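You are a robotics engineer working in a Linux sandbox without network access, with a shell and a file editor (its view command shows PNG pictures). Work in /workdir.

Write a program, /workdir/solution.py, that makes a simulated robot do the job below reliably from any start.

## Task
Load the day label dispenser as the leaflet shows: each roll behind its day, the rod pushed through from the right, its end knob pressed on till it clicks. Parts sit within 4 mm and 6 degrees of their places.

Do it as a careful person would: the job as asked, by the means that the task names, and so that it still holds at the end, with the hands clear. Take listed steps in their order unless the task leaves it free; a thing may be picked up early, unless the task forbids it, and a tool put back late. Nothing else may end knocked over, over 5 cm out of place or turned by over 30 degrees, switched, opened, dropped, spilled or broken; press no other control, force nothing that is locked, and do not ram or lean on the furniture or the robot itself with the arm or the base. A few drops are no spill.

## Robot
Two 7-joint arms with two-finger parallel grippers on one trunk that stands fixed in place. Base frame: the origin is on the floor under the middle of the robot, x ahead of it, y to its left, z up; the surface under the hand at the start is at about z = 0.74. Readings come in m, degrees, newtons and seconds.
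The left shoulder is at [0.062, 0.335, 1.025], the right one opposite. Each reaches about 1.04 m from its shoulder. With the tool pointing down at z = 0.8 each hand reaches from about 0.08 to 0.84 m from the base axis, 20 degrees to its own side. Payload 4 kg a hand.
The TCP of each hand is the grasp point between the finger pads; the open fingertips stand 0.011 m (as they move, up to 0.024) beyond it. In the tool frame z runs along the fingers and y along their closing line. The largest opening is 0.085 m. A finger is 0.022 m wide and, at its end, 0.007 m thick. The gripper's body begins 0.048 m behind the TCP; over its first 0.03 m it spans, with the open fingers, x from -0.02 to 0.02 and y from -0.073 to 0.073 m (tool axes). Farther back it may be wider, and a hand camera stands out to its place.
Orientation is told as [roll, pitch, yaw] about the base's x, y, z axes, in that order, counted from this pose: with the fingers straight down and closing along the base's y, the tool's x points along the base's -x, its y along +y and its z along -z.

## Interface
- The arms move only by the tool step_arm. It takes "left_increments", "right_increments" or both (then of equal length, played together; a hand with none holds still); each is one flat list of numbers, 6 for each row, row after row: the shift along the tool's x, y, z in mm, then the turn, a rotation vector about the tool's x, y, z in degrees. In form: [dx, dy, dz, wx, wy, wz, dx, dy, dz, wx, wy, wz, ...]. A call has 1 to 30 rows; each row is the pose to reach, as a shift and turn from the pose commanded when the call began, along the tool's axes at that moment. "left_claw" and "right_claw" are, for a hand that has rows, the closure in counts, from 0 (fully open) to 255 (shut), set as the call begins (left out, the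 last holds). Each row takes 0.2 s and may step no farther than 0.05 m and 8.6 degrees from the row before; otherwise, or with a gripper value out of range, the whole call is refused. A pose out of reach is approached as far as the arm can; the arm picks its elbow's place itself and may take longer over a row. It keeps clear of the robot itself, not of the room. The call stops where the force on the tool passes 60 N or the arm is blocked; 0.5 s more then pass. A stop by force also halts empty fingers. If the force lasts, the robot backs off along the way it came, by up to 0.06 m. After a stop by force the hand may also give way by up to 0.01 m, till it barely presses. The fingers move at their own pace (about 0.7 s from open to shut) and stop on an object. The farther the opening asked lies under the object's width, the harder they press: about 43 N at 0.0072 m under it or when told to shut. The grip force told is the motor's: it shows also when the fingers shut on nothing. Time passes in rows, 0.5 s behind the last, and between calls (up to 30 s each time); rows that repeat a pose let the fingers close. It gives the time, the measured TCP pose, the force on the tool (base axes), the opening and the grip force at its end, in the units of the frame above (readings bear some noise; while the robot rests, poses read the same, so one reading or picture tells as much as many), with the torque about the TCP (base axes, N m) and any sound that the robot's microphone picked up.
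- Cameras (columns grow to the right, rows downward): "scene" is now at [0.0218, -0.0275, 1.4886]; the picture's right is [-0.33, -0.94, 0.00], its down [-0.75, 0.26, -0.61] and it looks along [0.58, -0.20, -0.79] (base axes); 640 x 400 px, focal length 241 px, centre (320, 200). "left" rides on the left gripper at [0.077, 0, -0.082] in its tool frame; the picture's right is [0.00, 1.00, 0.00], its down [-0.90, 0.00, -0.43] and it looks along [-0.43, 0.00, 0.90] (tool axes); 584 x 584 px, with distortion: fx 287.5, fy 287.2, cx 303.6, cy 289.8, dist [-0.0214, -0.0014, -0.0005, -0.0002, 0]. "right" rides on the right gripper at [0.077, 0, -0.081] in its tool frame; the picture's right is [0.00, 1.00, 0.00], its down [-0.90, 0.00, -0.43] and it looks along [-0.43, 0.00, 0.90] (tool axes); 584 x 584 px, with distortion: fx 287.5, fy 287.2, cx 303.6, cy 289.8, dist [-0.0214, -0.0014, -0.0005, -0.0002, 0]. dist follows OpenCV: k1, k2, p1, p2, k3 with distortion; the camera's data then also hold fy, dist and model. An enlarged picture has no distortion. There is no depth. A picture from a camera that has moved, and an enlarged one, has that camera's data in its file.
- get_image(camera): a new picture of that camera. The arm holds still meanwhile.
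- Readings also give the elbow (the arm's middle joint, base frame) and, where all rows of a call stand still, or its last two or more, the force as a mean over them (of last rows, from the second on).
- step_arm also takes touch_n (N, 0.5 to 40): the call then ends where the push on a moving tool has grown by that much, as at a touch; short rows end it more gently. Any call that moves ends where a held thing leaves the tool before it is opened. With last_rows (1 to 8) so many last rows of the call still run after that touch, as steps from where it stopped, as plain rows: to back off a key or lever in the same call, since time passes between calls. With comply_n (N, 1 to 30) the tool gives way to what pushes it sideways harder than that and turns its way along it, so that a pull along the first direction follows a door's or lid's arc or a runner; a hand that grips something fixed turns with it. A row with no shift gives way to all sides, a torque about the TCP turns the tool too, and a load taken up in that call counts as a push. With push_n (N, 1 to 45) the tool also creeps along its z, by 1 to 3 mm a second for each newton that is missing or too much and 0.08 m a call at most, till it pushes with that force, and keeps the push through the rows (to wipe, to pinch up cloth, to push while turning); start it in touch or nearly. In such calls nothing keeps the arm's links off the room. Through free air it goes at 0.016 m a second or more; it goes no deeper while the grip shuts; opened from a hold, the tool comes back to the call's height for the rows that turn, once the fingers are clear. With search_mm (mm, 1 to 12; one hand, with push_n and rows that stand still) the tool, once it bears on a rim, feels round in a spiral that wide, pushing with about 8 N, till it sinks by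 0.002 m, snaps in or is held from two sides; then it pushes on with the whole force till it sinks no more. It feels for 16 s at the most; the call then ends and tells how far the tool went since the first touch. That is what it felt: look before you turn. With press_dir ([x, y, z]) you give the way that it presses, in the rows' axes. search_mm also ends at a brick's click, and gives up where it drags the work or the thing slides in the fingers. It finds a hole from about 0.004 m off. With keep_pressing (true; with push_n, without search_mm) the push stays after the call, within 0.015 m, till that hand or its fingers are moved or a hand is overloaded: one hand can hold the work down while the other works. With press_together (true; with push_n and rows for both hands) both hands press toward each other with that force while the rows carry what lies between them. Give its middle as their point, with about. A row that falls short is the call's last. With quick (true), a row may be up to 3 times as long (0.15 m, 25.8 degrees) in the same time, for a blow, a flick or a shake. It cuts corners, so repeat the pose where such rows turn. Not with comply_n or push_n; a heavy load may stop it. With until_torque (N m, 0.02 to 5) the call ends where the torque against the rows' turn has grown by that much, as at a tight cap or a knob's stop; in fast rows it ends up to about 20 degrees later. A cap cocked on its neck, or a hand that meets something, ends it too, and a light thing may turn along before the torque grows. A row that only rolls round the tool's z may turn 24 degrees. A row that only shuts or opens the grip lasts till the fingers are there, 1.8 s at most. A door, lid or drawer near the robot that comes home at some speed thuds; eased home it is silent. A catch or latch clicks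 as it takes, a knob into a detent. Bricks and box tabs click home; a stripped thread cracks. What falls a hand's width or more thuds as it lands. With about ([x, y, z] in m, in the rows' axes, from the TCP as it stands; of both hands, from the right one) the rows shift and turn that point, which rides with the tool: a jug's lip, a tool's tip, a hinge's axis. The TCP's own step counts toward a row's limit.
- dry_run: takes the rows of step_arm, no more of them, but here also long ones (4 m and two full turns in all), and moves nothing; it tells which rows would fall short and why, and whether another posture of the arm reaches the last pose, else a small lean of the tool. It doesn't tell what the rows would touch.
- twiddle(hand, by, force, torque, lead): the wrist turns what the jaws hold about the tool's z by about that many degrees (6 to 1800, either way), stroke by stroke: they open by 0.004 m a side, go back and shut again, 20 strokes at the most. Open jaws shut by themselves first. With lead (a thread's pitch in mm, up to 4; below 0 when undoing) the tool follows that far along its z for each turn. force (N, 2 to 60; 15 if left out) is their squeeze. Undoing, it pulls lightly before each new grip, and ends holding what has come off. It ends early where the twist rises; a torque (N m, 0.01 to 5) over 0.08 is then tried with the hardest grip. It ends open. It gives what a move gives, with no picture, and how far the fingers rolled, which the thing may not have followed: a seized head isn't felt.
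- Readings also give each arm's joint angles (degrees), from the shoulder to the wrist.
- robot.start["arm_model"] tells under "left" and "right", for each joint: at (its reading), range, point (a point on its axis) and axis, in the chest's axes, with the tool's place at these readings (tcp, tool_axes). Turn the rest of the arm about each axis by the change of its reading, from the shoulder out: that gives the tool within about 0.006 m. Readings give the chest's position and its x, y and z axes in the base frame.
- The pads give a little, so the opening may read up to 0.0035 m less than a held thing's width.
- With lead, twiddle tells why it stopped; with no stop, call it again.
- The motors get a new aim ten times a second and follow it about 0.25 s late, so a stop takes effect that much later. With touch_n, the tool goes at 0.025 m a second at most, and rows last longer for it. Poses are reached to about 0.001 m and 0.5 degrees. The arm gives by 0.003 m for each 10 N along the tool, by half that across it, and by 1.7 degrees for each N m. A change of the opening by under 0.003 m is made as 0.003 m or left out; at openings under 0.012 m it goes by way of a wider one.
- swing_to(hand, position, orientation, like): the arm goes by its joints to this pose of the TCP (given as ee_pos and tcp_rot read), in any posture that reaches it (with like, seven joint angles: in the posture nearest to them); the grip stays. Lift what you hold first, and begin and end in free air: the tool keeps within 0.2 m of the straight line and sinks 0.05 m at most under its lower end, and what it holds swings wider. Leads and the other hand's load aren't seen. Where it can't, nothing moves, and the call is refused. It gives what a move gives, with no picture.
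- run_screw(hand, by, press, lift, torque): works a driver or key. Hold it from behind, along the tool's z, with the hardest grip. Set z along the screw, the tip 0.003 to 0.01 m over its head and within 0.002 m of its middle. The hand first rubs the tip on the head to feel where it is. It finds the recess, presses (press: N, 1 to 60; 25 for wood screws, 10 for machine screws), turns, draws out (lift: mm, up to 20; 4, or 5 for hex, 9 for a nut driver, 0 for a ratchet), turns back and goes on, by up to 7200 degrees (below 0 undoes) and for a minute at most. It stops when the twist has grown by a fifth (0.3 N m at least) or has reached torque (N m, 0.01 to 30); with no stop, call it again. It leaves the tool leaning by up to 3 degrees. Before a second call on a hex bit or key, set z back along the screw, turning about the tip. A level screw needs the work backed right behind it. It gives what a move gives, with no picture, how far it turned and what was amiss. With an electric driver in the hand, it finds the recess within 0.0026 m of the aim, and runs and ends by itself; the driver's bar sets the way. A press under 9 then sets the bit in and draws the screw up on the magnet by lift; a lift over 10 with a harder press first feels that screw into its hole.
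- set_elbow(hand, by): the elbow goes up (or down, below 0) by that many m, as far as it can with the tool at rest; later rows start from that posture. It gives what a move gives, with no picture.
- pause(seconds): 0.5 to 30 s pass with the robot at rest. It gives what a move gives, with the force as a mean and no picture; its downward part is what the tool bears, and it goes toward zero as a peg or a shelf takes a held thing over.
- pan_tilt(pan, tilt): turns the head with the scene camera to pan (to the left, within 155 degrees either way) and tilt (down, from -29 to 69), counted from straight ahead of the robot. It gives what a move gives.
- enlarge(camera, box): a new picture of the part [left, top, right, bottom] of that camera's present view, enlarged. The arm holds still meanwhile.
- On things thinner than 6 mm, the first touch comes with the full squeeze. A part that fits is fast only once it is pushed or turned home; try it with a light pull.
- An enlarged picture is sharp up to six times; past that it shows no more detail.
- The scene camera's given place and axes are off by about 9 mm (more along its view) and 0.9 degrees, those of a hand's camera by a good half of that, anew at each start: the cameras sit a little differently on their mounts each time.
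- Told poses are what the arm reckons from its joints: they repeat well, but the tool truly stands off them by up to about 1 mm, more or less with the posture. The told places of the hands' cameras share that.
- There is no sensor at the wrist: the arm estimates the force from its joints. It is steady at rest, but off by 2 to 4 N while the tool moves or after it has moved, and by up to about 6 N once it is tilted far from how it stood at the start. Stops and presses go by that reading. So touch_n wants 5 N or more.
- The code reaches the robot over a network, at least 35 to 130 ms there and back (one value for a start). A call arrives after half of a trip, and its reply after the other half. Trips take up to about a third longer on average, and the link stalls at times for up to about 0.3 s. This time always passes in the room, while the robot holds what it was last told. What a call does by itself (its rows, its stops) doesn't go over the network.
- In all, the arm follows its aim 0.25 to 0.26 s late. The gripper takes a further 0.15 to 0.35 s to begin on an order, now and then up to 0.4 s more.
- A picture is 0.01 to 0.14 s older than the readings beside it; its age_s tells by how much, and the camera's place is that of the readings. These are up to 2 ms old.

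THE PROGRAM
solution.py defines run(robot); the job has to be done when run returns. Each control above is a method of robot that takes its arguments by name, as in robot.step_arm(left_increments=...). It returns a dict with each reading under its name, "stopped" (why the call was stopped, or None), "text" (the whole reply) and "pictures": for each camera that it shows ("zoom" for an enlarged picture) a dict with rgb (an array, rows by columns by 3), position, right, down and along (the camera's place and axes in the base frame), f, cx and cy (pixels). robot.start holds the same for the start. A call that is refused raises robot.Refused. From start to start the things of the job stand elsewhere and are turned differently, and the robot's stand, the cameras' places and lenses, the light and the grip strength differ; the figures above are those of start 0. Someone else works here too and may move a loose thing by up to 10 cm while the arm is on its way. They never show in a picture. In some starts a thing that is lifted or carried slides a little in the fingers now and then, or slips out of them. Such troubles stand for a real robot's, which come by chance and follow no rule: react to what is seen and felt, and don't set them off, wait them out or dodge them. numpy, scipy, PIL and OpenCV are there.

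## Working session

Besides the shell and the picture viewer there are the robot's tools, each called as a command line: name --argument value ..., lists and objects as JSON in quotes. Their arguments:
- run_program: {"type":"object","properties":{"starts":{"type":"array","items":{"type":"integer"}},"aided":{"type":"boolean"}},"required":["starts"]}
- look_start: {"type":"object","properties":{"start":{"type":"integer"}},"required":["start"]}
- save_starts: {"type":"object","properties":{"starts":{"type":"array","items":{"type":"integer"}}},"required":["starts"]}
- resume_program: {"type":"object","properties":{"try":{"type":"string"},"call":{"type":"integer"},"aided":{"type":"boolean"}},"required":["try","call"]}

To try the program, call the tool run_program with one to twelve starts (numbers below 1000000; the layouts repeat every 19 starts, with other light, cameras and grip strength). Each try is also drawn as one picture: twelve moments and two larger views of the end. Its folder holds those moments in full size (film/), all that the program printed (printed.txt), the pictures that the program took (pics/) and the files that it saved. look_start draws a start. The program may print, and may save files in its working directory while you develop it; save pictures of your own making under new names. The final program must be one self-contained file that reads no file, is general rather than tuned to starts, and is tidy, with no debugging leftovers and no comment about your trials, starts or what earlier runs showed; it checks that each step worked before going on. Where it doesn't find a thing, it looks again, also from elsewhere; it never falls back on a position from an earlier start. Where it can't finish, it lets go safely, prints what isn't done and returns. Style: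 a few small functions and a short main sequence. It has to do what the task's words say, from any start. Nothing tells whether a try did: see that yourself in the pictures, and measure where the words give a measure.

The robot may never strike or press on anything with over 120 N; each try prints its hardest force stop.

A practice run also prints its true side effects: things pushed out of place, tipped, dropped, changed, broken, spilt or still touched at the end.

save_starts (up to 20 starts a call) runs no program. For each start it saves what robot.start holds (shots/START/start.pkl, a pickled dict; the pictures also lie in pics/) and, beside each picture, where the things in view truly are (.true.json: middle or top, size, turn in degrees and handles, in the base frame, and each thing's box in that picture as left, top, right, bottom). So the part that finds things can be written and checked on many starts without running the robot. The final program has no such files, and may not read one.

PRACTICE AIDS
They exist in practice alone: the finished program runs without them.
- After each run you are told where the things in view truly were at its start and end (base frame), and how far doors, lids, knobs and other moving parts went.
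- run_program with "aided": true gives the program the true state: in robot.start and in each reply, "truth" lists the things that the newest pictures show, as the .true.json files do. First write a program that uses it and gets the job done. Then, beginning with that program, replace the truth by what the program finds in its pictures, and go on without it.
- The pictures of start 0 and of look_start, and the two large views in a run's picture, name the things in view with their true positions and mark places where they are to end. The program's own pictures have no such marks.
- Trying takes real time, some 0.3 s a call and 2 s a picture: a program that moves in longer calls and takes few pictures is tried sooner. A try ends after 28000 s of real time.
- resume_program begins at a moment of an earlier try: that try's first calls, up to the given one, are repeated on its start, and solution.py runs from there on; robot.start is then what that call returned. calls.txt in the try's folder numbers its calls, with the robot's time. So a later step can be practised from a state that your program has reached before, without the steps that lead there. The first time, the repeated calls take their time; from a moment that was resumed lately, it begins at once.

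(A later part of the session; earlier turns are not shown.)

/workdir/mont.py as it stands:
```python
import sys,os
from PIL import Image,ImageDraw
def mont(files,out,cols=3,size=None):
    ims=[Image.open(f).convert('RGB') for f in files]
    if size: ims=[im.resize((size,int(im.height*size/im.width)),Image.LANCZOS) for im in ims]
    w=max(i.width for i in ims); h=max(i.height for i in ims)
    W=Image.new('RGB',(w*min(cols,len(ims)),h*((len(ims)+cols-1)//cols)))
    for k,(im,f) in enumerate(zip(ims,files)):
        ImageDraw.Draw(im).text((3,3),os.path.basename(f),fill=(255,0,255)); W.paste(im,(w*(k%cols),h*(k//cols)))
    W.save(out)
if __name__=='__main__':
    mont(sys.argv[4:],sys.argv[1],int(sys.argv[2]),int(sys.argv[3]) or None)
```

```bash
cd /workdir; sed -n 1041,1561p solution.py
```

```text
def likeliest(job, view, part, fits):
    """The first sure fit, or else the best, among those that no other part accounts for."""
    found = []
    for T, support in fits:
        if job.vacant(T) and (part.bodies is not ROLL or colour_at(view, T) == part.colour):
            found.append((T, support))
            if support > 0.86:
                break
    return best(found)


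def study(job, hand, part, T):
    """Measures a fallen part from two sides."""
    middle, views = part.corners(T).mean(0), []
    ray = unit(middle - hand.pose[:3, 3])
    taller = [apply(other.pose, body) for other in job.located() for body in other.bodies
              if other.corners(other.pose)[:, 2].max() > middle[2] + 10]
    for aside in (-45, 45):
        hand.hover(middle + [0.5 * aside, aside, 0], 190)
        views.append(hand.survey(part.corners(T), 20).without(taller))
    return measure_fallen(views, part, T, ray)


def side_view(job, hand, T, margin):
    """A slanting view of the face of a divider at T, from the hand's own end of the dispenser."""
    slant = turn(z=heading(job.base) + 20 * hand.side) @ turn(x=-50 * hand.side) @ turn(z=180 + 90 * hand.side)
    hand.travel(hand.facing(shift(*T[:3, 3]) @ slant, 330))
    return hand.look(apply(T, DIVIDER[0]), margin)


def spot_askew(job, part):
    """Notes where a divider is that has fallen into its slot, turned any way in its own plane."""
    seat = job.base @ part.seat
    view = side_view(job, job.right.alone(), seat, 60).without(END_WALL, job.base)
    middles = [seat @ shift(x, 0, z) for x in range(-9, 10, 3) for z in range(-33, -17, 3)]
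    sectors = ([G @ turn(y=first + angle) @ shift(z=33) for G in middles for angle in range(0, 60, 5)]
               for first in range(0, 360, 60))
    fits = (measure(view, part, guesses, (3, 0.5, 3, 1, 5, 1)) for guesses in sectors)
    T, support = max(fits, key=lambda found: contrast(view, DIVIDER, found[0], 1, 0))
    part.pose = T if support > 0.67 else None


def spot_resting(job, hand, view, parts):
    """Notes where those of the parts, all of one kind, are that sit on their rests."""
    beside = view.without(ENVELOPE, job.base)
    if parts[0].bodies is DIVIDER:
        spot_dividers(job, hand, beside, sorted(parts, key=lambda part: part.astray))
    else:
        for part in filter(lambda part: not part.astray, parts):
            T, support = likeliest(job, view, part, level_fits(hand, beside, part))
            part.pose = upright(T) if support > 0.78 else None


def spot_stray(job, hand, view, part, skip_stand):
    """Notes where a part lies that has left its rest. The dark stand may hide the rod's head, or be taken for it."""
    if part is job.rod:
        beside = view.without(ENVELOPE, job.base).without(job.rests(job.dividers) if skip_stand else [])
        fits = level_fits(hand, beside, part, 11.5)
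    else:
        fits = fallen_fits(job, hand, view.without(MARKINGS, job.base), part)
    T, support = likeliest(job, view, part, fits)
    if support > 0.6:
        T, support = study(job, hand, part, T)
        part.pose, part.astray = T if support > 0.68 else None, True


def seek(job, wanted):
    """Looks about until it knows where the wanted part is, and notes the others of its kind on the way."""
    first = forward(job.base) @ shift(*wanted.near) if wanted.seen is None else wanted.seen
    for tried, (hand, view) in enumerate(overlook(job, first)):
        missing = [part for part in job.waiting if part.bodies is wanted.bodies and part.pose is None]
        spot_resting(job, hand, view, missing)
        if wanted.pose is None and (wanted.astray or tried > 3):
            spot_stray(job, hand, view, wanted, skip_stand=tried % 2)
        if wanted.pose is None and wanted.astray and wanted.bodies is DIVIDER and tried % 4 == 0:
            spot_askew(job, wanted)
        for part in missing:
            if part.home is None and not part.astray:
                part.home = part.pose
        if wanted.pose is not None:
            return
    raise Unfinished(f"the {wanted.name} is nowhere to be seen")


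# ---------------------------------------------------------------- putting down and taking up

def clearing(job, hand):
    """The hand's pose that sets its part on the table where there is most room among the things."""
    corners, hulls = np.concatenate(job.rests(job.parts)), job.obstacles(hand.part)[1:]
    spots = [shift(*job.dice.choice(corners, 3).mean(0)[:2], TABLE + 10) @ turn(z=180) @ DOWN for _ in range(300)]
    T = min(spots, key=lambda T: (not hand.reaches(shift(z=40) @ T), overlap(T[None, :3, 3], hulls)))
    return shift(z=max(TABLE - hand.part.corners(T @ hand.held)[:, 2].min(), tips(hand.grip.width) - 10)) @ T


def berth(job, hand):
    """The hand's pose that puts its part down: on its rest, or on the table if it was taken from elsewhere."""
    if hand.part is job.rod and job.rod.home is not None:
        return min((hand.holding(job.rod.home @ turn(y=angle)) for angle in range(0, 360, 3)), key=hand.strain)
    return clearing(job, hand) if hand.part.astray and hand.part is not job.rod else hand.grip.goal


def let_go(job):
    """Empties both hands."""
    for hand in sorted(job.hands, key=lambda hand: hand.part in job.waiting):
        with suppress(Slipped):
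            if hand.part in job.waiting:
                goal = berth(job, hand.alone())
                if hand.travel(shift(z=40) @ goal):
                    hand.move(goal, step=5, touch_n=7)
            if hand.part:
                hand.release()


def all_grips(job, hand, part, T):
    """A hand's grips on the part; the unusual ones are worth less if the other hand can't finish the work."""
    grips = list(usual_grips(hand, part, T, job.base @ part.seat))
    if part.astray:
        detour = 0 if any(usual_grips(hand.other, part, T, job.base @ part.seat)) else 60
        grips += [replace(grip, cost=grip.cost + detour) for grip in other_grips(hand, part, T)]
    return grips


def choose(job, part, failed):
    """The easiest grip on the part that has room and is unlike those that failed."""
    hulls, T = job.obstacles(part), part.pose if part.bodies is DIVIDER else upright(part.pose)
    grips = [grip for hand in job.hands for grip in all_grips(job, hand, part, T)]
    for grip in grips:
        grip.cost += grip.hand.strain(grip.goal) + norm(grip.goal[:3, 3] - grip.hand.shoulder) / 100
        grip.cost += 40 * sum(map(grip.resembles, failed))
    grips.sort(key=lambda grip: grip.cost)
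    return next((grip for grip in grips if grip.cost < np.inf and grip.has_room(hulls)), None)


def refine(hand, part, T, slack):
    """Measures a part closely from the poise."""
    guesses = nudged(T, (0, -4, 4), (0, -2, 2, -4, 4, -6, 6), (0, -4, 4))
    if part.bodies is DIVIDER:
        guesses = [G @ lean for G in guesses for lean in DIVIDER_LEANS]
    return measure(hand.look(part.corners(T)), part, guesses, slack)


def take(job, part, grip):
    """From the poise, makes sure where a part on its rest is, and grips it."""
    if not part.astray:
        T, support = refine(grip.hand, part, grip.T, (4, 4, 1, 0, 0, 4))
        if support < 0.7:
            for other in job.waiting:
                if other.bodies is part.bodies and other is not part:
                    other.pose = None
            return False
        grip.T = part.pose = T
    return grip.hand.seize(part, grip)


def way_out(job, part, normal):
    """The way to draw a divider that lies with that normal: down its slope and toward free room."""
    points, hulls = apply(part.pose, filled(DIVIDER)), job.obstacles(part)
    gain = 2 * normal + 0.2 * unit((job.base - part.pose)[:3, 3]) + job.dice.normal(0, 0.1, 3)
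    inside = (np.abs(apply(inv(job.base), points.mean(0))[:2]) < (30, 107)).all()

    def merit(way):
        return gain @ way - sum(np.clip(overlap(points + far * way, hulls) / 6, 0, 1) for far in (8, 20, 40, 60))

    return max(((job.base @ turn(z=angle))[:3, 1] for angle in range(0, 360, 180 if inside else 10)), key=merit)


def dislodge(job, part):
    """Draws a divider that lies awkwardly into the open with the fingertips."""
    normal = part.pose[:3, 1] * np.sign(part.pose[2, 1])
    way = way_out(job, part, normal)
    spot = apply(part.pose, [0, 0, -26]) + 12 * np.cross(normal, np.cross(way, normal))
    hand = job.nearest(spot)
    poses = [shift(*spot) @ turn(y=-lean) @ turn(z=180) @ DOWN @ shift(z=-tips(0)) for lean in range(0, 60, 5)]
    H = next(filter(hand.reaches, poses), poses[-1])
    if hand.travel(shift(z=20) @ H, width=12):
        hand.move(shift(z=-10) @ H, step=3, touch_n=6)
        hand.move(shift(*50 * way) @ hand.pose, step=3, push_n=7)
        hand.move(shift(z=30) @ hand.pose)
        sight(job, hand, part)


def plan_pass(job, giver):
    """The easiest grip that the other hand has room for, and the giver's pose for it."""
    taker, own = giver.other, inv(giver.held)
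    place = shift(min(job.base[0, 3], 600), np.clip(job.base[1, 3], -50, 50), TABLE + 165)
    place = place @ turn(z=job.dice.uniform(-15, 15))
    hulls = [ConvexHull(apply(own, body)) for body in gripper(giver.grip.width) + CAMERA]
    plans = []
    for grip in all_grips(job, taker, giver.part, np.eye(4)):
        T = place @ meeting(*[own, grip.goal][::giver.side])
        grip.cost += giver.strain(T @ own) + taker.strain(T @ grip.goal)
        grip.cost += 2 * abs(90 - between(own[:3, 2], grip.goal[:3, 2]))
        plans.append((grip, T @ own))
    plans.sort(key=lambda option: option[0].cost)
    return next(((grip, H) for grip, H in plans if grip.cost < np.inf and grip.has_room(hulls)), (None, None))


def pass_over(job, giver):
    """The other hand takes the part over in a better grip; gives the hand that holds it then."""
    taker, part = giver.other, giver.part
    giver.move(giver.raised(giver.pose))
    if giver.grip.width > 10:
        giver.adopt(*measure(giver.look(part.corners(giver.carried()), 20), part, giver.slides(), (3, 3, 3, 4, 4, 4)))
    grip, offer = plan_pass(job, giver)
    if not (grip and giver.alone().travel(offer)):
        return giver
    grip.T = giver.carried() @ grip.T
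    if not taker.poise(grip):
        return giver
    if part.squat:
        T, support = refine(taker, part, grip.T, FREE)
        grip.T = T if support > 0.75 else grip.T
    if not taker.seize(part, grip):
        return giver
    giver.release()
    return taker


def regrip(job, hand):
    """Lifts the part, and passes it to and fro till the grip is a usual one; gives the hand that holds it then."""
    part, grip = hand.part, hand.grip
    hand.move(shift(z=20) @ hand.pose, step=8)
    if part.bodies is DIVIDER or grip.width == part.width and abs(grip.H[1, 1]) < 0.5:
        for _ in range(3):
            hand = hand if hand.grip.usual else pass_over(job, hand)
    return hand


def pick(job, part):
    """Takes the part up in a usual grip and gives the hand that holds it, which has measured the dispenser."""
    failed, sighted = [], None
    for _ in range(9):
        if part.pose is None:
            seek(job, part)
        grip = choose(job, part, failed)
        if grip and grip.usual and grip.hand is not sighted:
            sight(job, sighted := grip.hand, part)
        if grip and not grip.hand.alone().poise(grip):
            failed += [grip, grip]
            continue
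        if grip and take(job, part, grip):
            hand = regrip(job, grip.hand)
            if hand.grip.usual:
                if hand is not sighted:
                    sight(job, hand, part)
                return hand
            let_go(job)
        else:
            failed += [grip] if grip else []
            if part.bodies is DIVIDER and abs(part.pose[2, 1]) > 0.7:
                dislodge(job, part)
        part.lose()
    raise Unfinished(f"the {part.name} can't be picked up")


# ---------------------------------------------------------------- the dispenser's stance

def hold_case(job, hand, y, *goals):
    """Grips the dispenser across its walls, so that the arm also reaches it at the goals."""
    ways = (shift(0, y, 20) @ across(hand, 74, 0, tilt=tilt) for tilt in (0, 10, 20, 30))
    H = min(ways, key=lambda H: min(max(hand.strain(T @ H) for T in (job.base, *goals)), 999 + H[2, 2]))
    grip = Grip(hand, job.base, H, 74, 85)
    return hand.poise(grip) and hand.seize(job.case, grip)


def turn_case(job, hand, goal):
    """Lifts the dispenser, and sets it down at the goal."""
    if hold_case(job, hand, 0, goal):
        if abs(heading(job.base)) > 90:
            hand.cross(hand.holding(shift(z=30) @ goal), step=10)
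        else:
            hand.move(*(hand.holding(shift(z=8) @ T) for T in (job.base, goal)), step=4)
        hand.feed(goal, DOWN[:3, 2], 2)
        job.base = on_table(hand.carried())
        hand.release()


def align(job):
    """Has the dispenser face the robot, and stand so that the rod's own rest is out of the rod's way."""
    saddles = apply(job.rod.pose, [[0, 40, 0], [0, 207, 0]])

    def clear(T, margin):
        return all(abs(x) > margin or not -430 < y < -110 for x, y, _ in apply(inv(T), saddles))

    for _ in range(3):
        if clear(job.base, 33) and abs(heading(job.base)) <= 90:
            return
        goals = [forward(job.base) @ turn(z=angle) for angle in sorted(range(-24, 25), key=lambda a: abs(a) + a / 2)]
        hand = job.nearest(job.base[:3, 3])
        sight(job, hand, job.case)
        with suppress(Slipped):
            turn_case(job, hand, next((T for T in goals if clear(T, 38)), goals[0]))
        sight(job, hand, job.case)


# ---------------------------------------------------------------- putting the parts in

# Where to try next when a part meets a rim
HOPS = sorted(product((0, -1.3, 1.3), repeat=2), key=norm) + [(0, -2.6), (2.6, 0), (0, 2.6), (-2.6, 0)]


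def regard_divider(job, hand, doubt):
    """Measures a held divider edge-on; in doubt the other hand's camera looks at its face first."""
    T = hand.carried()
    view = hand.look(apply(T, DIVIDER_EDGE[0]), 30)
    found, support = fit_held_divider(view, T)
    if doubt or support < 0.7 or apart(found, T) > 1.3:
        face = side_view(job, hand.other, T, 30)
        hand.adopt(*measure(face, hand.part, hand.slides(), (4, 0.3, 4, 0.3, 5, 0.3)))
        hand.other.park()
        found, support = fit_held_divider(view, hand.carried())
    return hand.adopt(found, support) or doubt


def regard(job, hand, doubt=False):
    """Measures how the part sits in the fingers; tells whether that is known well enough to go on."""
    if hand.part.bodies is DIVIDER:
        return regard_divider(job, hand, doubt)
    hand.held = DOWN @ upright(DOWN @ hand.held)
    T = hand.carried()
    view = hand.look(hand.part.corners(T), 15)
    if hand.part is job.rod:
        return hand.adopt(*fit_held_rod(view, hand.look(apply(T, [[0, 253, 0]]), 40), T))
    return hand.adopt(*measure(view, hand.part, hand.slides(), (0.5, 4, 4, 4, 0, 0.5)))


def seat_for(job, hand, *also):
    """Where the held part belongs, a round one rolled about its axis as the reach asks, there and at other poses."""
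    part, seat = hand.part, job.base @ hand.part.seat
    if part.bodies is DIVIDER:
        return seat
    wanted = seat @ grasp(hand, part, least_lean(hand, part, seat, *also))
    return seat @ turn(y=untwist(inv(seat) @ wanted @ hand.held)[4])


def sees_seated(job, hand, part):
    seat = job.base @ part.seat
    aside, heights, slack = (-15, (0, 10, 20), 4) if part.bodies is DIVIDER else (0, [0], 0)
    hand.hover(apply(seat, [-20, aside, 0]), 150, hand.spin(part) + heading(job.base))
    view = hand.look(part.corners(seat), 20)
    guesses = [seat @ shift(*offset) for offset in product((0, -3, 3), (0, -1.5, 1.5), heights)]
    T, support = measure(view, part, guesses, (3, 2, slack, 2, 0, 2))
    return support > 0.55 and apart(T, seat) < 5 and (part.bodies is not ROLL or printed(view, T))


def in_place(job, part):
    """Looks whether a part sits where it belongs, with the farther hand too if the nearer doesn't see it there."""
    hands = sorted(job.hands, key=lambda hand: apart(hand.pose, job.base @ part.seat))
    return any(sees_seated(job, hand.alone(), part) for hand in hands)


def lower(job, hand):
    """Feels for the mouth of the slot or bay, and lets the part down into it."""
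    part, down, seat = hand.part, DOWN[:3, 2], seat_for(job, hand)
    above, entry, enough = (25, 15, 10) if part.bodies is DIVIDER else (82, 68, 45)
    if part.bodies is ROLL:
        fingertips = apply(inv(job.base) @ hand.holding(seat), box((-11, 11), (-32, 32), [tips(part.width)]))
        seat = shift(z=max(32.5 - fingertips[:, 2].min(), 0)) @ seat
    hand.move(hand.holding(shift(z=above + 12) @ seat), step=15)
    hand.feed(shift(z=above) @ seat, down, 4)
    for hop in HOPS:
        aim = shift(*job.base[:3, :2] @ hop) @ seat
        hand.move(hand.holding(shift(z=above) @ aim))
        short = hand.feed(shift(z=entry) @ aim, down, 2)
        if short < 2:
            return hand.feed(aim, down, 4) < enough
    return False


def load(job, part):
    """Puts a divider into its slot or a roll into its bay."""
    hand, above = pick(job, part), shift(z=50 if part.bodies is DIVIDER else 92)
    for tried in range(3):
        there = hand.travel(hand.holding(above @ seat_for(job, hand)))
        T, support = see_strip(job, hand)
        if tried or support < 0.5 or apart(T, job.base) > 3:
            sight(job, hand, part)
            there = hand.travel(hand.holding(above @ seat_for(job, hand)))
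        if there and regard(job, hand, tried or part.astray) and lower(job, hand):
            hand.release()
            return


def push_through(hand, seat, bush):
    """Feeds the rod in, steering its tip about the bush where it catches; draws it out again if it doesn't go home."""
    way = bush[:3, 1]
    outside = hand.holding(shift(*-248 * way) @ seat)
    hand.move(outside, step=10)
    short = 228 + hand.feed(shift(*-228 * way) @ seat, way, 1.5)
    for x, z in HOPS:
        inside = max(240 - short, 60)
        steered = bush @ turn(x=np.degrees(z / inside), z=np.degrees(x / inside)) @ inv(bush)
        if x or z:
            hand.move(hand.holding(steered @ shift(*-(short + 9) * way) @ seat), step=5)
        short = hand.feed(steered @ seat, way, 4)
        if short < 2:
            hand.move(shift(*14 * way) @ hand.pose, step=2, touch_n=6)
            hand.release()
            return True
    hand.move(outside, step=10)
    return False


def thread(job, rod):
    """Pushes the rod through from the right, while the left hand holds the dispenser."""
    hand = pick(job, rod)
    standoff = shift(*job.base[:3, :3] @ [24, -270, 10])
    lane = standoff @ job.base @ rod.seat
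    there = hand.travel(hand.holding(standoff @ seat_for(job, hand, lane)))
    if not (there and hold_case(job, job.left, 113) and regard(job, hand)):
        return False
    expected = job.base @ shift(0, -113, 38)
    guesses = [expected @ shift(x, 0, z) for x in range(-9, 10, 3) for z in range(-6, 7, 3)]
    bush, support = best_fit(hand.survey(apply(expected, BUSH[0]), 15), BUSH, guesses, (3, 0, 3, 0, 0, 0), 1)
    return support >= 0.6 and push_through(hand, shift(*(bush - expected)[:3, 3]) @ seat_for(job, hand, lane), bush)


def pinch(job, way, distance):
    """Moves the left hand along the way, and the right hand against it."""
    rows = {hand.name + "_increments": [*map(float, way @ hand.pose[:3, :3] * hand.side * distance), 0, 0, 0]
            for hand in job.hands}
    reply = job.robot.step_arm(**rows)
    for hand in job.hands:
        hand.read(reply)


def press_on(job, hand, way):
    """Feels for the rod's end with the knob, squeezes the two together till the knob clicks, then eases off."""
    for x, z in HOPS:
        aim = shift(*job.base[:3, :3] @ [x, 0, z]) @ seat_for(job, hand)
        hand.move(hand.holding(shift(*-20 * way) @ aim), step=5)
        if hand.feed(aim, way, 1.5) < 8:
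            steps = 0
            while steps < 25 and -hand.force @ way < 40 and not hand.clicked():
                pinch(job, way, 1.5)
                steps += 1
            while steps and -hand.force @ way > 3:
                pinch(job, way, -1.5)
                steps -= 1
            return


def cap(job, knob):
    """Presses the knob on from the left, while the shut right hand backs the rod."""
    hand, way, head = pick(job, knob), -job.base[:3, 1], job.base @ job.rod.seat
    behind = head @ across(job.right, 0, 5, 25, least_lean(job.right, job.rod, head), 25)
    outside = hand.holding(shift(*-30 * way) @ seat_for(job, hand))
    if not (hand.travel(outside) and job.right.travel(shift(*25 * way) @ behind, width=0)):
        return False
    job.right.move(behind, step=3, touch_n=7)
    hand.heard = ""
    if regard(job, hand):
        press_on(job, hand, way)
    if hand.clicked():
        hand.release()
    else:
        hand.move(outside, step=5)
    job.right.move(shift(*15 * way) @ behind, step=5)
    sight(job, hand, knob)
    return hand.clicked() and in_place(job, knob)


# ---------------------------------------------------------------- the sequence

def prepare(job):
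    """Finds the dispenser, calibrates both hands' cameras on it, and finds all the parts."""
    T, support = best(find_dispenser(View(job.robot.start["pictures"][hand.name])) for hand in job.hands)
    for hand in job.hands:
        hand.unwind()
    if support > 0.65:
        job.base = on_table(T)
    else:
        seek_dispenser(job)
    for hand in job.hands:
        calibrate(job, hand.alone())
    for part in [job.rod] + job.dividers + job.rolls + [job.knob]:
        if part.pose is None:
            seek(job, part)


def install(job, part, step):
    """Repeats a step until its part is in place; a divider or roll that falls may fall into its place, too."""
    for _ in range(6):
        done = False
        with suppress(Slipped):
            done = step(job, part)
        let_go(job)
        if done or step is load and in_place(job, part):
            part.pose = job.base @ part.seat
            job.waiting.remove(part)
            return
        part.lose()
    raise Unfinished(f"the {part.name} doesn't go into its place")


def install_all(job, parts, step):
    """A part that is hidden or hemmed in gets a second chance when the others of its kind are out of its way."""
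    for part in parts:
        with suppress(Unfinished):
            install(job, part, step)
        let_go(job)
    for part in parts:
        if part in job.waiting:
            install(job, part, step)


def run(robot):
    job = Job(robot)
    try:
        prepare(job)
        align(job)
        install_all(job, job.dividers, load)
        install_all(job, job.rolls, load)
        install_all(job, [job.rod], thread)
        install_all(job, [job.knob], cap)
    except Unfinished as reason:
        let_go(job)
        print(f"Stopped: {reason}. Not in place: {', '.join(part.name for part in job.waiting)}.")
    for hand in job.hands:
        hand.park()
```

run_program --starts '[1007,1008,1009,1010,1011,1012,1013,1014,1015]' --aided false

```text
start 1007: the program ran to its end; ended at 717 s after 407 calls; force stops 0; side effects: none; picture: runs/052_start1007/film.png
truly, at the start (base frame, m): label dispenser middle [0.562, -0.042, 0.768], turned -94.0 degrees; roll divider middle [0.457, -0.3, 0.786], turned -86.0 degrees; roll divider middle [0.46, -0.342, 0.786], turned -86.0 degrees; roll divider middle [0.463, -0.384, 0.786], turned -86.0 degrees; roll divider middle [0.466, -0.426, 0.786], turned -86.0 degrees; roll divider middle [0.469, -0.468, 0.786], turned -86.0 degrees; roll divider middle [0.472, -0.51, 0.786], turned -86.0 degrees; monday label roll middle [0.412, 0.025, 0.773], turned -88.0 degrees; tuesday label roll middle [0.393, -0.142, 0.773], turned -88.0 degrees; wednesday label roll middle [0.432, 0.192, 0.773], turned -88.0 degrees; thursday label roll middle [0.399, -0.086, 0.773], turned -88.0 degrees; friday label roll middle [0.425, 0.136, 0.773], turned -88.0 degrees; saturday label roll middle [0.406, -0.031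, 0.773], turned -88.0 degrees; sunday label roll middle [0.419, 0.081, 0.773], turned -88.0 degrees; dispenser rod middle [0.719, -0.186, 0.767], turned -172.0 degrees; end knob middle [0.676, 0.178, 0.76], turned -26.0 degrees
truly, at the end (base frame, m): label dispenser middle [0.561, -0.036, 0.768], turned -94.0 degrees; roll divider middle [0.576, 0.041, 0.788], turned -93.0 degrees; roll divider middle [0.573, 0.01, 0.788], turned -94.0 degrees; roll divider middle [0.572, -0.021, 0.788], turned -94.0 degrees; roll divider middle [0.567, -0.082, 0.788], turned -94.0 degrees; roll divider middle [0.566, -0.113, 0.788], turned -94.0 degrees; monday label roll middle [0.577, 0.056, 0.775], turned 174.0 degrees; tuesday label roll middle [0.574, 0.026, 0.776], turned -4.0 degrees; wednesday label roll middle [0.573, -0.005, 0.776], turned -4.0 degrees; thursday label roll middle [0.572, -0.037, 0.776], turned 176.0 degrees; friday label roll middle [0.57, -0.068, 0.776], turned 176.0 degrees; saturday label roll middle [0.568, -0.098, 0.776], turned 177.0 degrees; sunday label roll middle [0.564, -0.13, 0.776], turned -4.0 degrees; dispenser rod middle [0.57, -0.043, 0.777], turned 176.0 degrees; end knob middle [0.579, 0.091, 0.777], turned -4.0 degrees; divider stand middle [0.465, -0.406, 0.751], turned -86.0 degrees

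start 1008: the program ran to its end; ended at 657 s after 413 calls; force stops 0; side effects: none; picture: runs/052_start1008/film.png
truly, at the start (base frame, m): label dispenser middle [0.65, 0.094, 0.768], turned -101.0 degrees; roll divider middle [0.6, -0.152, 0.786], turned -98.0 degrees; roll divider middle [0.594, -0.194, 0.786], turned -98.0 degrees; roll divider middle [0.588, -0.235, 0.786], turned -98.0 degrees; roll divider middle [0.582, -0.277, 0.786], turned -98.0 degrees; roll divider middle [0.577, -0.318, 0.786], turned -98.0 degrees; roll divider middle [0.571, -0.36, 0.786], turned -98.0 degrees; monday label roll middle [0.513, 0.107, 0.773], turned -88.0 degrees; tuesday label roll middle [0.511, -0.061, 0.773], turned -88.0 degrees; wednesday label roll middle [0.515, 0.275, 0.773], turned -89.0 degrees; thursday label roll middle [0.512, -0.005, 0.773], turned -89.0 degrees; friday label roll middle [0.515, 0.219, 0.773], turned -88.0 degrees; saturday label roll middle [0.513, 0.051, 0.773], turned -88.0 degrees; sunday label roll middle [0.514, 0.163, 0.773], turned -89.0 degrees; dispenser rod middle [0.724, -0.182, 0.767], turned -157.0 degrees; end knob middle [0.728, 0.311, 0.76], turned -26.0 degrees
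truly, at the end (base frame, m): label dispenser middle [0.65, 0.095, 0.768], turned -101.0 degrees; roll divider middle [0.674, 0.169, 0.788], turned -101.0 degrees; roll divider middle [0.668, 0.138, 0.788], turned -101.0 degrees; roll divider middle [0.663, 0.108, 0.788], turned -101.0 degrees; roll divider middle [0.65, 0.047, 0.788], turned -101.0 degrees; roll divider middle [0.657, 0.078, 0.788], turned -101.0 degrees; roll divider middle [0.645, 0.017, 0.788], turned -101.0 degrees; monday label roll middle [0.677, 0.184, 0.776], turned -11.0 degrees; tuesday label roll middle [0.672, 0.153, 0.776], turned 169.0 degrees; wednesday label roll middle [0.665, 0.123, 0.776], turned -10.0 degrees; thursday label roll middle [0.659, 0.093, 0.776], turned 169.0 degrees; friday label roll middle [0.653, 0.062, 0.776], turned -11.0 degrees; saturday label roll middle [0.647, 0.032, 0.776], turned -11.0 degrees; sunday label roll middle [0.642, 0.0, 0.776], turned -10.0 degrees; dispenser rod middle [0.658, 0.087, 0.777], turned -11.0 degrees; end knob middle [0.684, 0.218, 0.777], turned -11.0 degrees

start 1009: the program ran to its end; ended at 636 s after 396 calls; force stops 0; side effects: none; picture: runs/052_start1009/film.png
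truly, at the start (base frame, m): label dispenser middle [0.608, 0.096, 0.768], turned -93.0 degrees; roll divider middle [0.534, -0.094, 0.786], turned -97.0 degrees; roll divider middle [0.528, -0.136, 0.786], turned -97.0 degrees; roll divider middle [0.523, -0.177, 0.786], turned -97.0 degrees; roll divider middle [0.517, -0.219, 0.786], turned -97.0 degrees; roll divider middle [0.512, -0.261, 0.786], turned -97.0 degrees; roll divider middle [0.506, -0.302, 0.786], turned -97.0 degrees; monday label roll middle [0.463, 0.159, 0.773], turned -87.0 degrees; tuesday label roll middle [0.459, -0.009, 0.773], turned -89.0 degrees; wednesday label roll middle [0.468, 0.327, 0.773], turned -89.0 degrees; thursday label roll middle [0.46, 0.047, 0.773], turned -89.0 degrees; friday label roll middle [0.466, 0.271, 0.773], turned -87.0 degrees; saturday label roll middle [0.462, 0.103, 0.773], turned -87.0 degrees; sunday label roll middle [0.465, 0.215, 0.773], turned -89.0 degrees; dispenser rod middle [0.729, -0.228, 0.767], turned 178.0 degrees; end knob middle [0.754, 0.254, 0.76], turned -6.0 degrees
truly, at the end (base frame, m): label dispenser middle [0.608, 0.102, 0.768], turned -93.0 degrees; roll divider middle [0.622, 0.179, 0.788], turned -93.0 degrees; roll divider middle [0.62, 0.148, 0.788], turned -93.0 degrees; roll divider middle [0.618, 0.117, 0.788], turned -93.0 degrees; roll divider middle [0.617, 0.086, 0.788], turned -93.0 degrees; roll divider middle [0.615, 0.055, 0.788], turned -93.0 degrees; roll divider middle [0.614, 0.024, 0.788], turned -93.0 degrees; monday label roll middle [0.622, 0.194, 0.776], turned -3.0 degrees; tuesday label roll middle [0.619, 0.164, 0.776], turned -4.0 degrees; wednesday label roll middle [0.62, 0.132, 0.776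], turned -4.0 degrees; thursday label roll middle [0.62, 0.101, 0.776], turned 177.0 degrees; friday label roll middle [0.618, 0.07, 0.776], turned 177.0 degrees; saturday label roll middle [0.615, 0.04, 0.776], turned -3.0 degrees; sunday label roll middle [0.612, 0.009, 0.776], turned -2.0 degrees; dispenser rod middle [0.617, 0.096, 0.777], turned 177.0 degrees; end knob middle [0.625, 0.23, 0.777], turned -3.0 degrees

start 1010: the program ran to its end; ended at 689 s after 421 calls; force stops 0; side effects: none; picture: runs/052_start1010/film.png
truly, at the start (base frame, m): label dispenser middle [0.61, 0.026, 0.768], turned -92.0 degrees; roll divider middle [0.515, -0.191, 0.786], turned -96.0 degrees; roll divider middle [0.511, -0.232, 0.786], turned -96.0 degrees; roll divider middle [0.506, -0.274, 0.786], turned -96.0 degrees; roll divider middle [0.502, -0.316, 0.786], turned -96.0 degrees; roll divider middle [0.498, -0.358, 0.786], turned -96.0 degrees; roll divider middle [0.494, -0.4, 0.786], turned -96.0 degrees; monday label roll middle [0.419, 0.07, 0.773], turned -86.0 degrees; tuesday label roll middle [0.444, -0.096, 0.773], turned -86.0 degrees; wednesday label roll middle [0.394, 0.236, 0.773], turned -86.0 degrees; thursday label roll middle [0.436, -0.041, 0.773], turned -86.0 degrees; friday label roll middle [0.402, 0.181, 0.773], turned -86.0 degrees; saturday label roll middle [0.427, 0.014, 0.773], turned -86.0 degrees; sunday label roll middle [0.411, 0.125, 0.773], turned -86.0 degrees; dispenser rod middle [0.638, -0.277, 0.767], turned -171.0 degrees; end knob middle [0.537, 0.19, 0.76], turned -10.0 degrees
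truly, at the end (base frame, m): label dispenser middle [0.611, 0.036, 0.768], turned -99.0 degrees; roll divider middle [0.632, 0.112, 0.788], turned -99.0 degrees; roll divider middle [0.609, -0.042, 0.788], turned -99.0 degrees; roll divider middle [0.627, 0.081, 0.788], turned -99.0 degrees; roll divider middle [0.624, 0.05, 0.788], turned -99.0 degrees; roll divider middle [0.619, 0.019, 0.788], turned -98.0 degrees; roll divider middle [0.613, -0.012, 0.788], turned -99.0 degrees; monday label roll middle [0.633, 0.126, 0.776], turned -9.0 degrees; tuesday label roll middle [0.628, 0.096, 0.776], turned -9.0 degrees; wednesday label roll middle [0.626, 0.065, 0.776], turned 172.0 degrees; thursday label roll middle [0.621, 0.034, 0.776], turned 171.0 degrees; friday label roll middle [0.617, 0.004, 0.776], turned 171.0 degrees; saturday label roll middle [0.613, -0.028, 0.776], turned 171.0 degrees; sunday label roll middle [0.607, -0.058, 0.776], turned 171.0 degrees; dispenser rod middle [0.619, 0.029, 0.777], turned 171.0 degrees; end knob middle [0.64, 0.161, 0.777], turned -9.0 degrees

start 1011: the program ran to its end; ended at 720 s after 425 calls; force stops 0; side effects: none; picture: runs/052_start1011/film.png
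truly, at the start (base frame, m): label dispenser middle [0.649, -0.075, 0.768], turned -95.0 degrees; roll divider middle [0.602, -0.265, 0.786], turned -71.0 degrees; roll divider middle [0.616, -0.305, 0.786], turned -71.0 degrees; roll divider middle [0.63, -0.344, 0.786], turned -71.0 degrees; roll divider middle [0.643, -0.384, 0.786], turned -71.0 degrees; roll divider middle [0.657, -0.424, 0.786], turned -71.0 degrees; roll divider middle [0.671, -0.463, 0.786], turned -71.0 degrees; monday label roll middle [0.49, 0.023, 0.773], turned -88.0 degrees; tuesday label roll middle [0.491, -0.145, 0.773], turned -88.0 degrees; wednesday label roll middle [0.489, 0.191, 0.773], turned -89.0 degrees; thursday label roll middle [0.49, -0.089, 0.773], turned -89.0 degrees; friday label roll middle [0.489, 0.135, 0.773], turned -88.0 degrees; saturday label roll middle [0.49, -0.033, 0.773], turned -88.0 degrees; sunday label roll middle [0.49, 0.079, 0.773], turned -89.0 degrees; dispenser rod middle [0.784, -0.349, 0.767], turned -170.0 degrees; end knob middle [0.617, 0.224, 0.76], turned -27.0 degrees
truly, at the end (base frame, m): label dispenser middle [0.648, -0.07, 0.768], turned -94.0 degrees; roll divider middle [0.651, -0.148, 0.788], turned -95.0 degrees; roll divider middle [0.665, 0.006, 0.788], turned -95.0 degrees; roll divider middle [0.661, -0.025, 0.788], turned -95.0 degrees; roll divider middle [0.659, -0.055, 0.788], turned -95.0 degrees; roll divider middle [0.656, -0.086, 0.788], turned -94.0 degrees; roll divider middle [0.655, -0.117, 0.788], turned -94.0 degrees; monday label roll middle [0.665, 0.021, 0.776], turned 175.0 degrees; tuesday label roll middle [0.661, -0.01, 0.776], turned -5.0 degrees; wednesday label roll middle [0.66, -0.04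, 0.776], turned -5.0 degrees; thursday label roll middle [0.657, -0.071, 0.776], turned -4.0 degrees; friday label roll middle [0.655, -0.103, 0.776], turned 176.0 degrees; saturday label roll middle [0.653, -0.134, 0.776], turned 175.0 degrees; sunday label roll middle [0.65, -0.164, 0.776], turned 175.0 degrees; dispenser rod middle [0.657, -0.077, 0.777], turned -4.0 degrees; end knob middle [0.668, 0.057, 0.777], turned -4.0 degrees

start 1012: the program ran to its end; ended at 707 s after 430 calls; force stops 0; side effects: none; picture: runs/052_start1012/film.png
truly, at the start (base frame, m): label dispenser middle [0.589, 0.197, 0.768], turned -87.0 degrees; roll divider middle [0.511, -0.097, 0.786], turned -99.0 degrees; roll divider middle [0.504, -0.138, 0.786], turned -99.0 degrees; roll divider middle [0.497, -0.18, 0.786], turned -99.0 degrees; roll divider middle [0.491, -0.221, 0.786], turned -99.0 degrees; roll divider middle [0.484, -0.263, 0.786], turned -99.0 degrees; roll divider middle [0.478, -0.304, 0.786], turned -99.0 degrees; monday label roll middle [0.417, 0.234, 0.773], turned 0.0 degrees; tuesday label roll middle [0.436, 0.067, 0.773], turned 0.0 degrees; wednesday label roll middle [0.397, 0.401, 0.773], turned 0.0 degrees; thursday label roll middle [0.43, 0.123, 0.773], turned 0.0 degrees; friday label roll middle [0.404, 0.345, 0.773], turned 0.0 degrees; saturday label roll middle [0.423, 0.178, 0.773], turned 0.0 degrees; sunday label roll middle [0.41, 0.29, 0.773], turned 0.0 degrees; dispenser rod middle [0.637, -0.154, 0.767], turned 162.0 degrees; end knob middle [0.563, 0.364, 0.76], turned -35.0 degrees
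truly, at the end (base frame, m): label dispenser middle [0.585, 0.211, 0.768], turned -93.0 degrees; roll divider middle [0.598, 0.288, 0.788], turned -93.0 degrees; roll divider middle [0.597, 0.257, 0.788], turned -93.0 degrees; roll divider middle [0.596, 0.226, 0.788], turned -93.0 degrees; roll divider middle [0.594, 0.195, 0.788], turned -93.0 degrees; roll divider middle [0.592, 0.164, 0.788], turned -93.0 degrees; roll divider middle [0.59, 0.133, 0.788], turned -93.0 degrees; monday label roll middle [0.597, 0.303, 0.776], turned -3.0 degrees; tuesday label roll middle [0.596, 0.271, 0.776], turned -3.0 degrees; wednesday label roll middle [0.594, 0.241, 0.776], turned -4.0 degrees; thursday label roll middle [0.596, 0.21, 0.776], turned 177.0 degrees; friday label roll middle [0.594, 0.179, 0.776], turned 177.0 degrees; saturday label roll middle [0.592, 0.148, 0.776], turned 177.0 degrees; sunday label roll middle [0.591, 0.117, 0.776], turned 177.0 degrees; dispenser rod middle [0.594, 0.204, 0.777], turned 177.0 degrees; end knob middle [0.601, 0.338, 0.777], turned -3.0 degrees

start 1013: the program ran to its end; ended at 615 s after 394 calls; force stops 0; side effects: none; picture: runs/052_start1013/film.png
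truly, at the start (base frame, m): label dispenser middle [0.544, 0.114, 0.768], turned -98.0 degrees; roll divider middle [0.421, -0.147, 0.786], turned -62.0 degrees; roll divider middle [0.441, -0.184, 0.786], turned -62.0 degrees; roll divider middle [0.461, -0.221, 0.786], turned -62.0 degrees; roll divider middle [0.481, -0.258, 0.786], turned -62.0 degrees; roll divider middle [0.501, -0.295, 0.786], turned -62.0 degrees; roll divider middle [0.52, -0.332, 0.786], turned -62.0 degrees; monday label roll middle [0.405, 0.253, 0.773], turned 0.0 degrees; tuesday label roll middle [0.389, 0.086, 0.773], turned 0.0 degrees; wednesday label roll middle [0.42, 0.42, 0.773], turned 0.0 degrees; thursday label roll middle [0.394, 0.142, 0.773], turned 0.0 degrees; friday label roll middle [0.415, 0.365, 0.773], turned 0.0 degrees; saturday label roll middle [0.4, 0.197, 0.773], turned 0.0 degrees; sunday label roll middle [0.41, 0.309, 0.773], turned 0.0 degrees; dispenser rod middle [0.694, -0.117, 0.767], turned -171.0 degrees; end knob middle [0.564, 0.305, 0.76], turned 3.0 degrees
truly, at the end (base frame, m): label dispenser middle [0.544, 0.121, 0.768], turned -97.0 degrees; roll divider middle [0.563, 0.196, 0.788], turned -97.0 degrees; roll divider middle [0.559, 0.165, 0.788], turned -97.0 degrees; roll divider middle [0.555, 0.135, 0.788], turned -97.0 degrees; roll divider middle [0.551, 0.104, 0.788], turned -97.0 degrees; roll divider middle [0.548, 0.074, 0.788], turned -97.0 degrees; roll divider middle [0.544, 0.043, 0.788], turned -97.0 degrees; monday label roll middle [0.563, 0.211, 0.776], turned -8.0 degrees; tuesday label roll middle [0.559, 0.181, 0.776], turned -8.0 degrees; wednesday label roll middle [0.558, 0.149, 0.776], turned -6.0 degrees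; thursday label roll middle [0.554, 0.119, 0.776], turned 173.0 degrees; friday label roll middle [0.551, 0.087, 0.776], turned 173.0 degrees; saturday label roll middle [0.546, 0.057, 0.776], turned -7.0 degrees; sunday label roll middle [0.543, 0.026, 0.776], turned -8.0 degrees; dispenser rod middle [0.553, 0.113, 0.777], turned 173.0 degrees; end knob middle [0.569, 0.246, 0.777], turned -7.0 degrees

start 1014: the program ran to its end; ended at 600 s after 398 calls; force stops 0; side effects: none; picture: runs/052_start1014/film.png
truly, at the start (base frame, m): label dispenser middle [0.615, 0.196, 0.768], turned -111.0 degrees; roll divider middle [0.577, -0.075, 0.786], turned -79.0 degrees; roll divider middle [0.585, -0.116, 0.786], turned -79.0 degrees; roll divider middle [0.593, -0.157, 0.786], turned -79.0 degrees; roll divider middle [0.601, -0.198, 0.786], turned -79.0 degrees; roll divider middle [0.61, -0.239, 0.786], turned -79.0 degrees; roll divider middle [0.618, -0.281, 0.786], turned -79.0 degrees; monday label roll middle [0.446, 0.292, 0.773], turned -88.0 degrees; tuesday label roll middle [0.444, 0.124, 0.773], turned -88.0 degrees; wednesday label roll middle [0.448, 0.46, 0.773], turned -89.0 degrees; thursday label roll middle [0.444, 0.18, 0.773], turned -89.0 degrees; friday label roll middle [0.447, 0.404, 0.773], turned -88.0 degrees; saturday label roll middle [0.445, 0.236, 0.773], turned -88.0 degrees; sunday label roll middle [0.446, 0.348, 0.773], turned -89.0 degrees; dispenser rod middle [0.769, -0.062, 0.767], turned 176.0 degrees; end knob middle [0.638, 0.447, 0.76], turned -36.0 degrees
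truly, at the end (base frame, m): label dispenser middle [0.615, 0.196, 0.768], turned -111.0 degrees; roll divider middle [0.651, 0.265, 0.788], turned -111.0 degrees; roll divider middle [0.64, 0.236, 0.788], turned -111.0 degrees; roll divider middle [0.628, 0.207, 0.788], turned -111.0 degrees; roll divider middle [0.618, 0.178, 0.788], turned -111.0 degrees; roll divider middle [0.608, 0.149, 0.788], turned -111.0 degrees; roll divider middle [0.596, 0.12, 0.788], turned -111.0 degrees; monday label roll middle [0.657, 0.28, 0.776], turned 159.0 degrees; tuesday label roll middle [0.645, 0.252, 0.776], turned 159.0 degrees; wednesday label roll middle [0.635, 0.222, 0.776], turned -21.0 degrees; thursday label roll middle [0.624, 0.192, 0.776], turned 159.0 degrees; friday label roll middle [0.612, 0.163, 0.776], turned -21.0 degrees; saturday label roll middle [0.602, 0.135, 0.776], turned 159.0 degrees; sunday label roll middle [0.592, 0.105, 0.776], turned -21.0 degrees; dispenser rod middle [0.622, 0.187, 0.777], turned 159.0 degrees; end knob middle [0.669, 0.312, 0.777], turned -21.0 degrees

start 1015: the program ran to its end; ended at 663 s after 406 calls; force stops 0; side effects: none; picture: runs/052_start1015/film.png
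truly, at the start (base frame, m): label dispenser middle [0.714, -0.016, 0.768], turned -82.0 degrees; roll divider middle [0.544, -0.28, 0.786], turned -60.0 degrees; roll divider middle [0.565, -0.316, 0.786], turned -60.0 degrees; roll divider middle [0.586, -0.353, 0.786], turned -60.0 degrees; roll divider middle [0.608, -0.389, 0.786], turned -60.0 degrees; roll divider middle [0.629, -0.425, 0.786], turned -60.0 degrees; roll divider middle [0.65, -0.461, 0.786], turned -60.0 degrees; monday label roll middle [0.534, 0.096, 0.773], turned -86.0 degrees; tuesday label roll middle [0.523, -0.072, 0.773], turned -86.0 degrees; wednesday label roll middle [0.544, 0.263, 0.773], turned -88.0 degrees; thursday label roll middle [0.526, -0.016, 0.773], turned -88.0 degrees; friday label roll middle [0.541, 0.208, 0.773], turned -86.0 degrees; saturday label roll middle [0.53, 0.04, 0.773], turned -86.0 degrees; sunday label roll middle [0.537, 0.152, 0.773], turned -90.0 degrees; dispenser rod middle [0.751, -0.361, 0.767], turned 173.0 degrees; end knob middle [0.799, 0.205, 0.76], turned 17.0 degrees
truly, at the end (base frame, m): label dispenser middle [0.713, -0.014, 0.768], turned -92.0 degrees; roll divider middle [0.719, -0.092, 0.788], turned -92.0 degrees; roll divider middle [0.724, 0.063, 0.788], turned -92.0 degrees; roll divider middle [0.724, 0.032, 0.788], turned -92.0 degrees; roll divider middle [0.722, 0.001, 0.788], turned -92.0 degrees; roll divider middle [0.722, -0.03, 0.788], turned -92.0 degrees; roll divider middle [0.72, -0.061, 0.788], turned -92.0 degrees; monday label roll middle [0.726, 0.079, 0.776], turned -2.0 degrees; tuesday label roll middle [0.724, 0.047, 0.776], turned -2.0 degrees; wednesday label roll middle [0.725, 0.017, 0.776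], turned -2.0 degrees; thursday label roll middle [0.723, -0.015, 0.776], turned -2.0 degrees; friday label roll middle [0.722, -0.044, 0.776], turned -1.0 degrees; saturday label roll middle [0.722, -0.077, 0.775], turned 176.0 degrees; sunday label roll middle [0.719, -0.107, 0.776], turned -2.0 degrees; dispenser rod middle [0.722, -0.02, 0.777], turned 178.0 degrees; end knob middle [0.726, 0.114, 0.777], turned -2.0 degrees
```

View /workdir/runs/052_start1007/film.png

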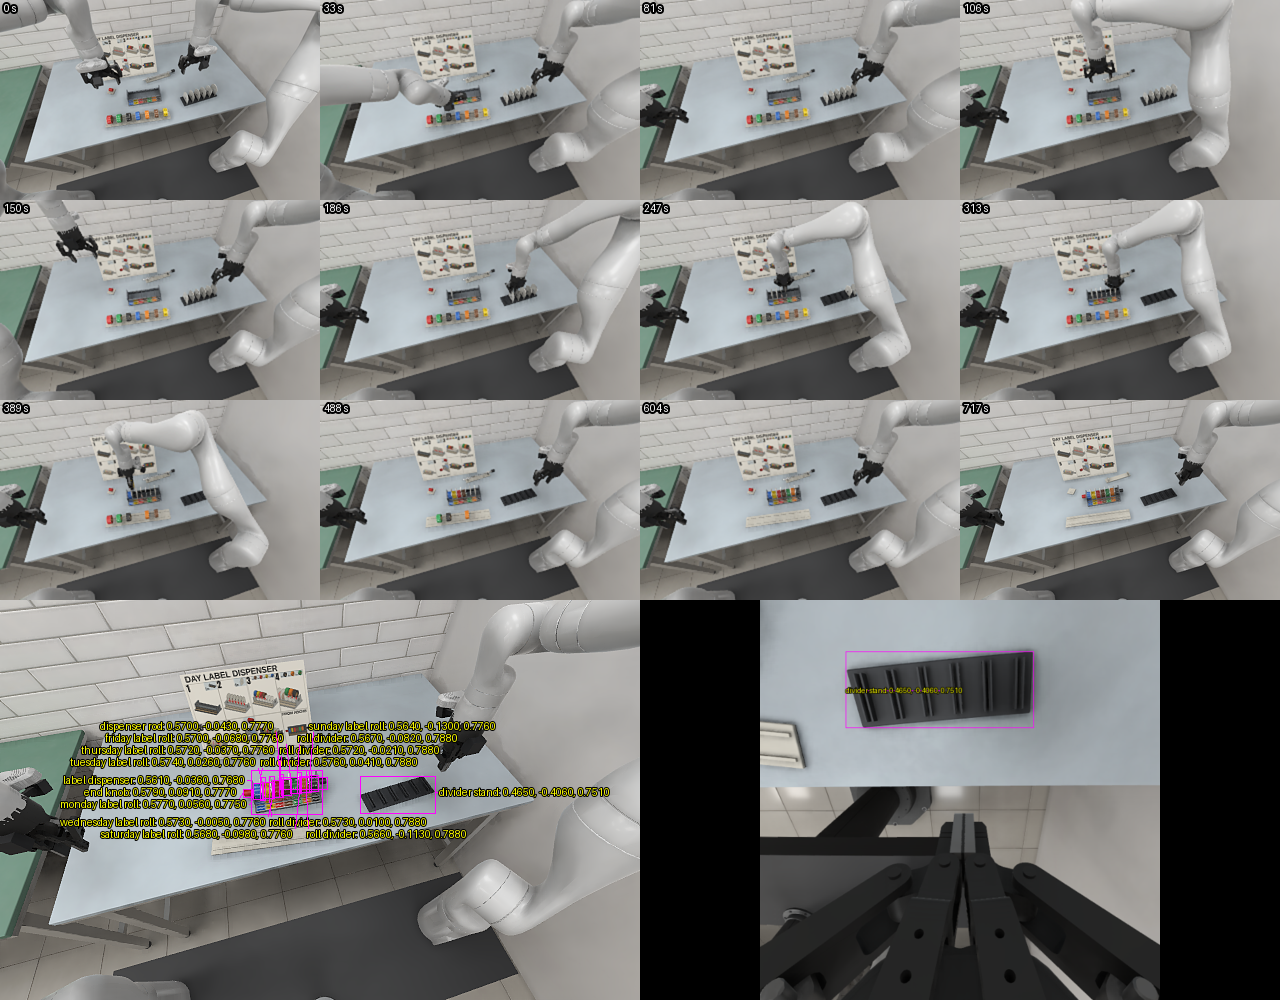

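```bash
cd /workdir; for d in runs/052_*; do echo $d $(wc -c < $d/printed.txt); done; ls runs/052_start1007 runs/052_start1007/film; ls runs/052_start1007/pics | tail -8; grep -ilE "held thing left|thud" runs/052_*/calls.txt; head -5 runs/052_start1007/calls.txt | cut -c1-250
```

```text
runs/052_start1007 0
runs/052_start1008 0
runs/052_start1009 0
runs/052_start1010 0
runs/052_start1011 0
runs/052_start1012 0
runs/052_start1013 0
runs/052_start1014 0
runs/052_start1015 0
runs/052_start1007:
calls.txt
film
film.png
pics
printed.txt
solution.py

runs/052_start1007/film:
00_0s.png
01_33s.png
02_81s.png
03_106s.png
04_150s.png
05_186s.png
06_247s.png
07_313s.png
08_389s.png
09_488s.png
10_604s.png
11_717s.png
413_zoom.json
413_zoom.png
422_zoom.json
422_zoom.png
448_zoom.json
448_zoom.png
450_zoom.json
450_zoom.png
1 1.1 s pause
2 1.1 s get_image
3 2.2 s pause
4 2.3 s get_image
5 15.6 s swing_to
```

```bash
cd /workdir; ls runs/052_start1007/pics/*.png | tail -8; python mont.py /tmp/a.png 3 480 $(ls runs/052_start1007/pics/*.png | tail -6)
```

```text
runs/052_start1007/pics/395_zoom.png
runs/052_start1007/pics/396_zoom.png
runs/052_start1007/pics/397_zoom.png
runs/052_start1007/pics/411_zoom.png
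runs/052_start1007/pics/413_zoom.png
runs/052_start1007/pics/422_zoom.png
runs/052_start1007/pics/448_zoom.png
runs/052_start1007/pics/450_zoom.png
```

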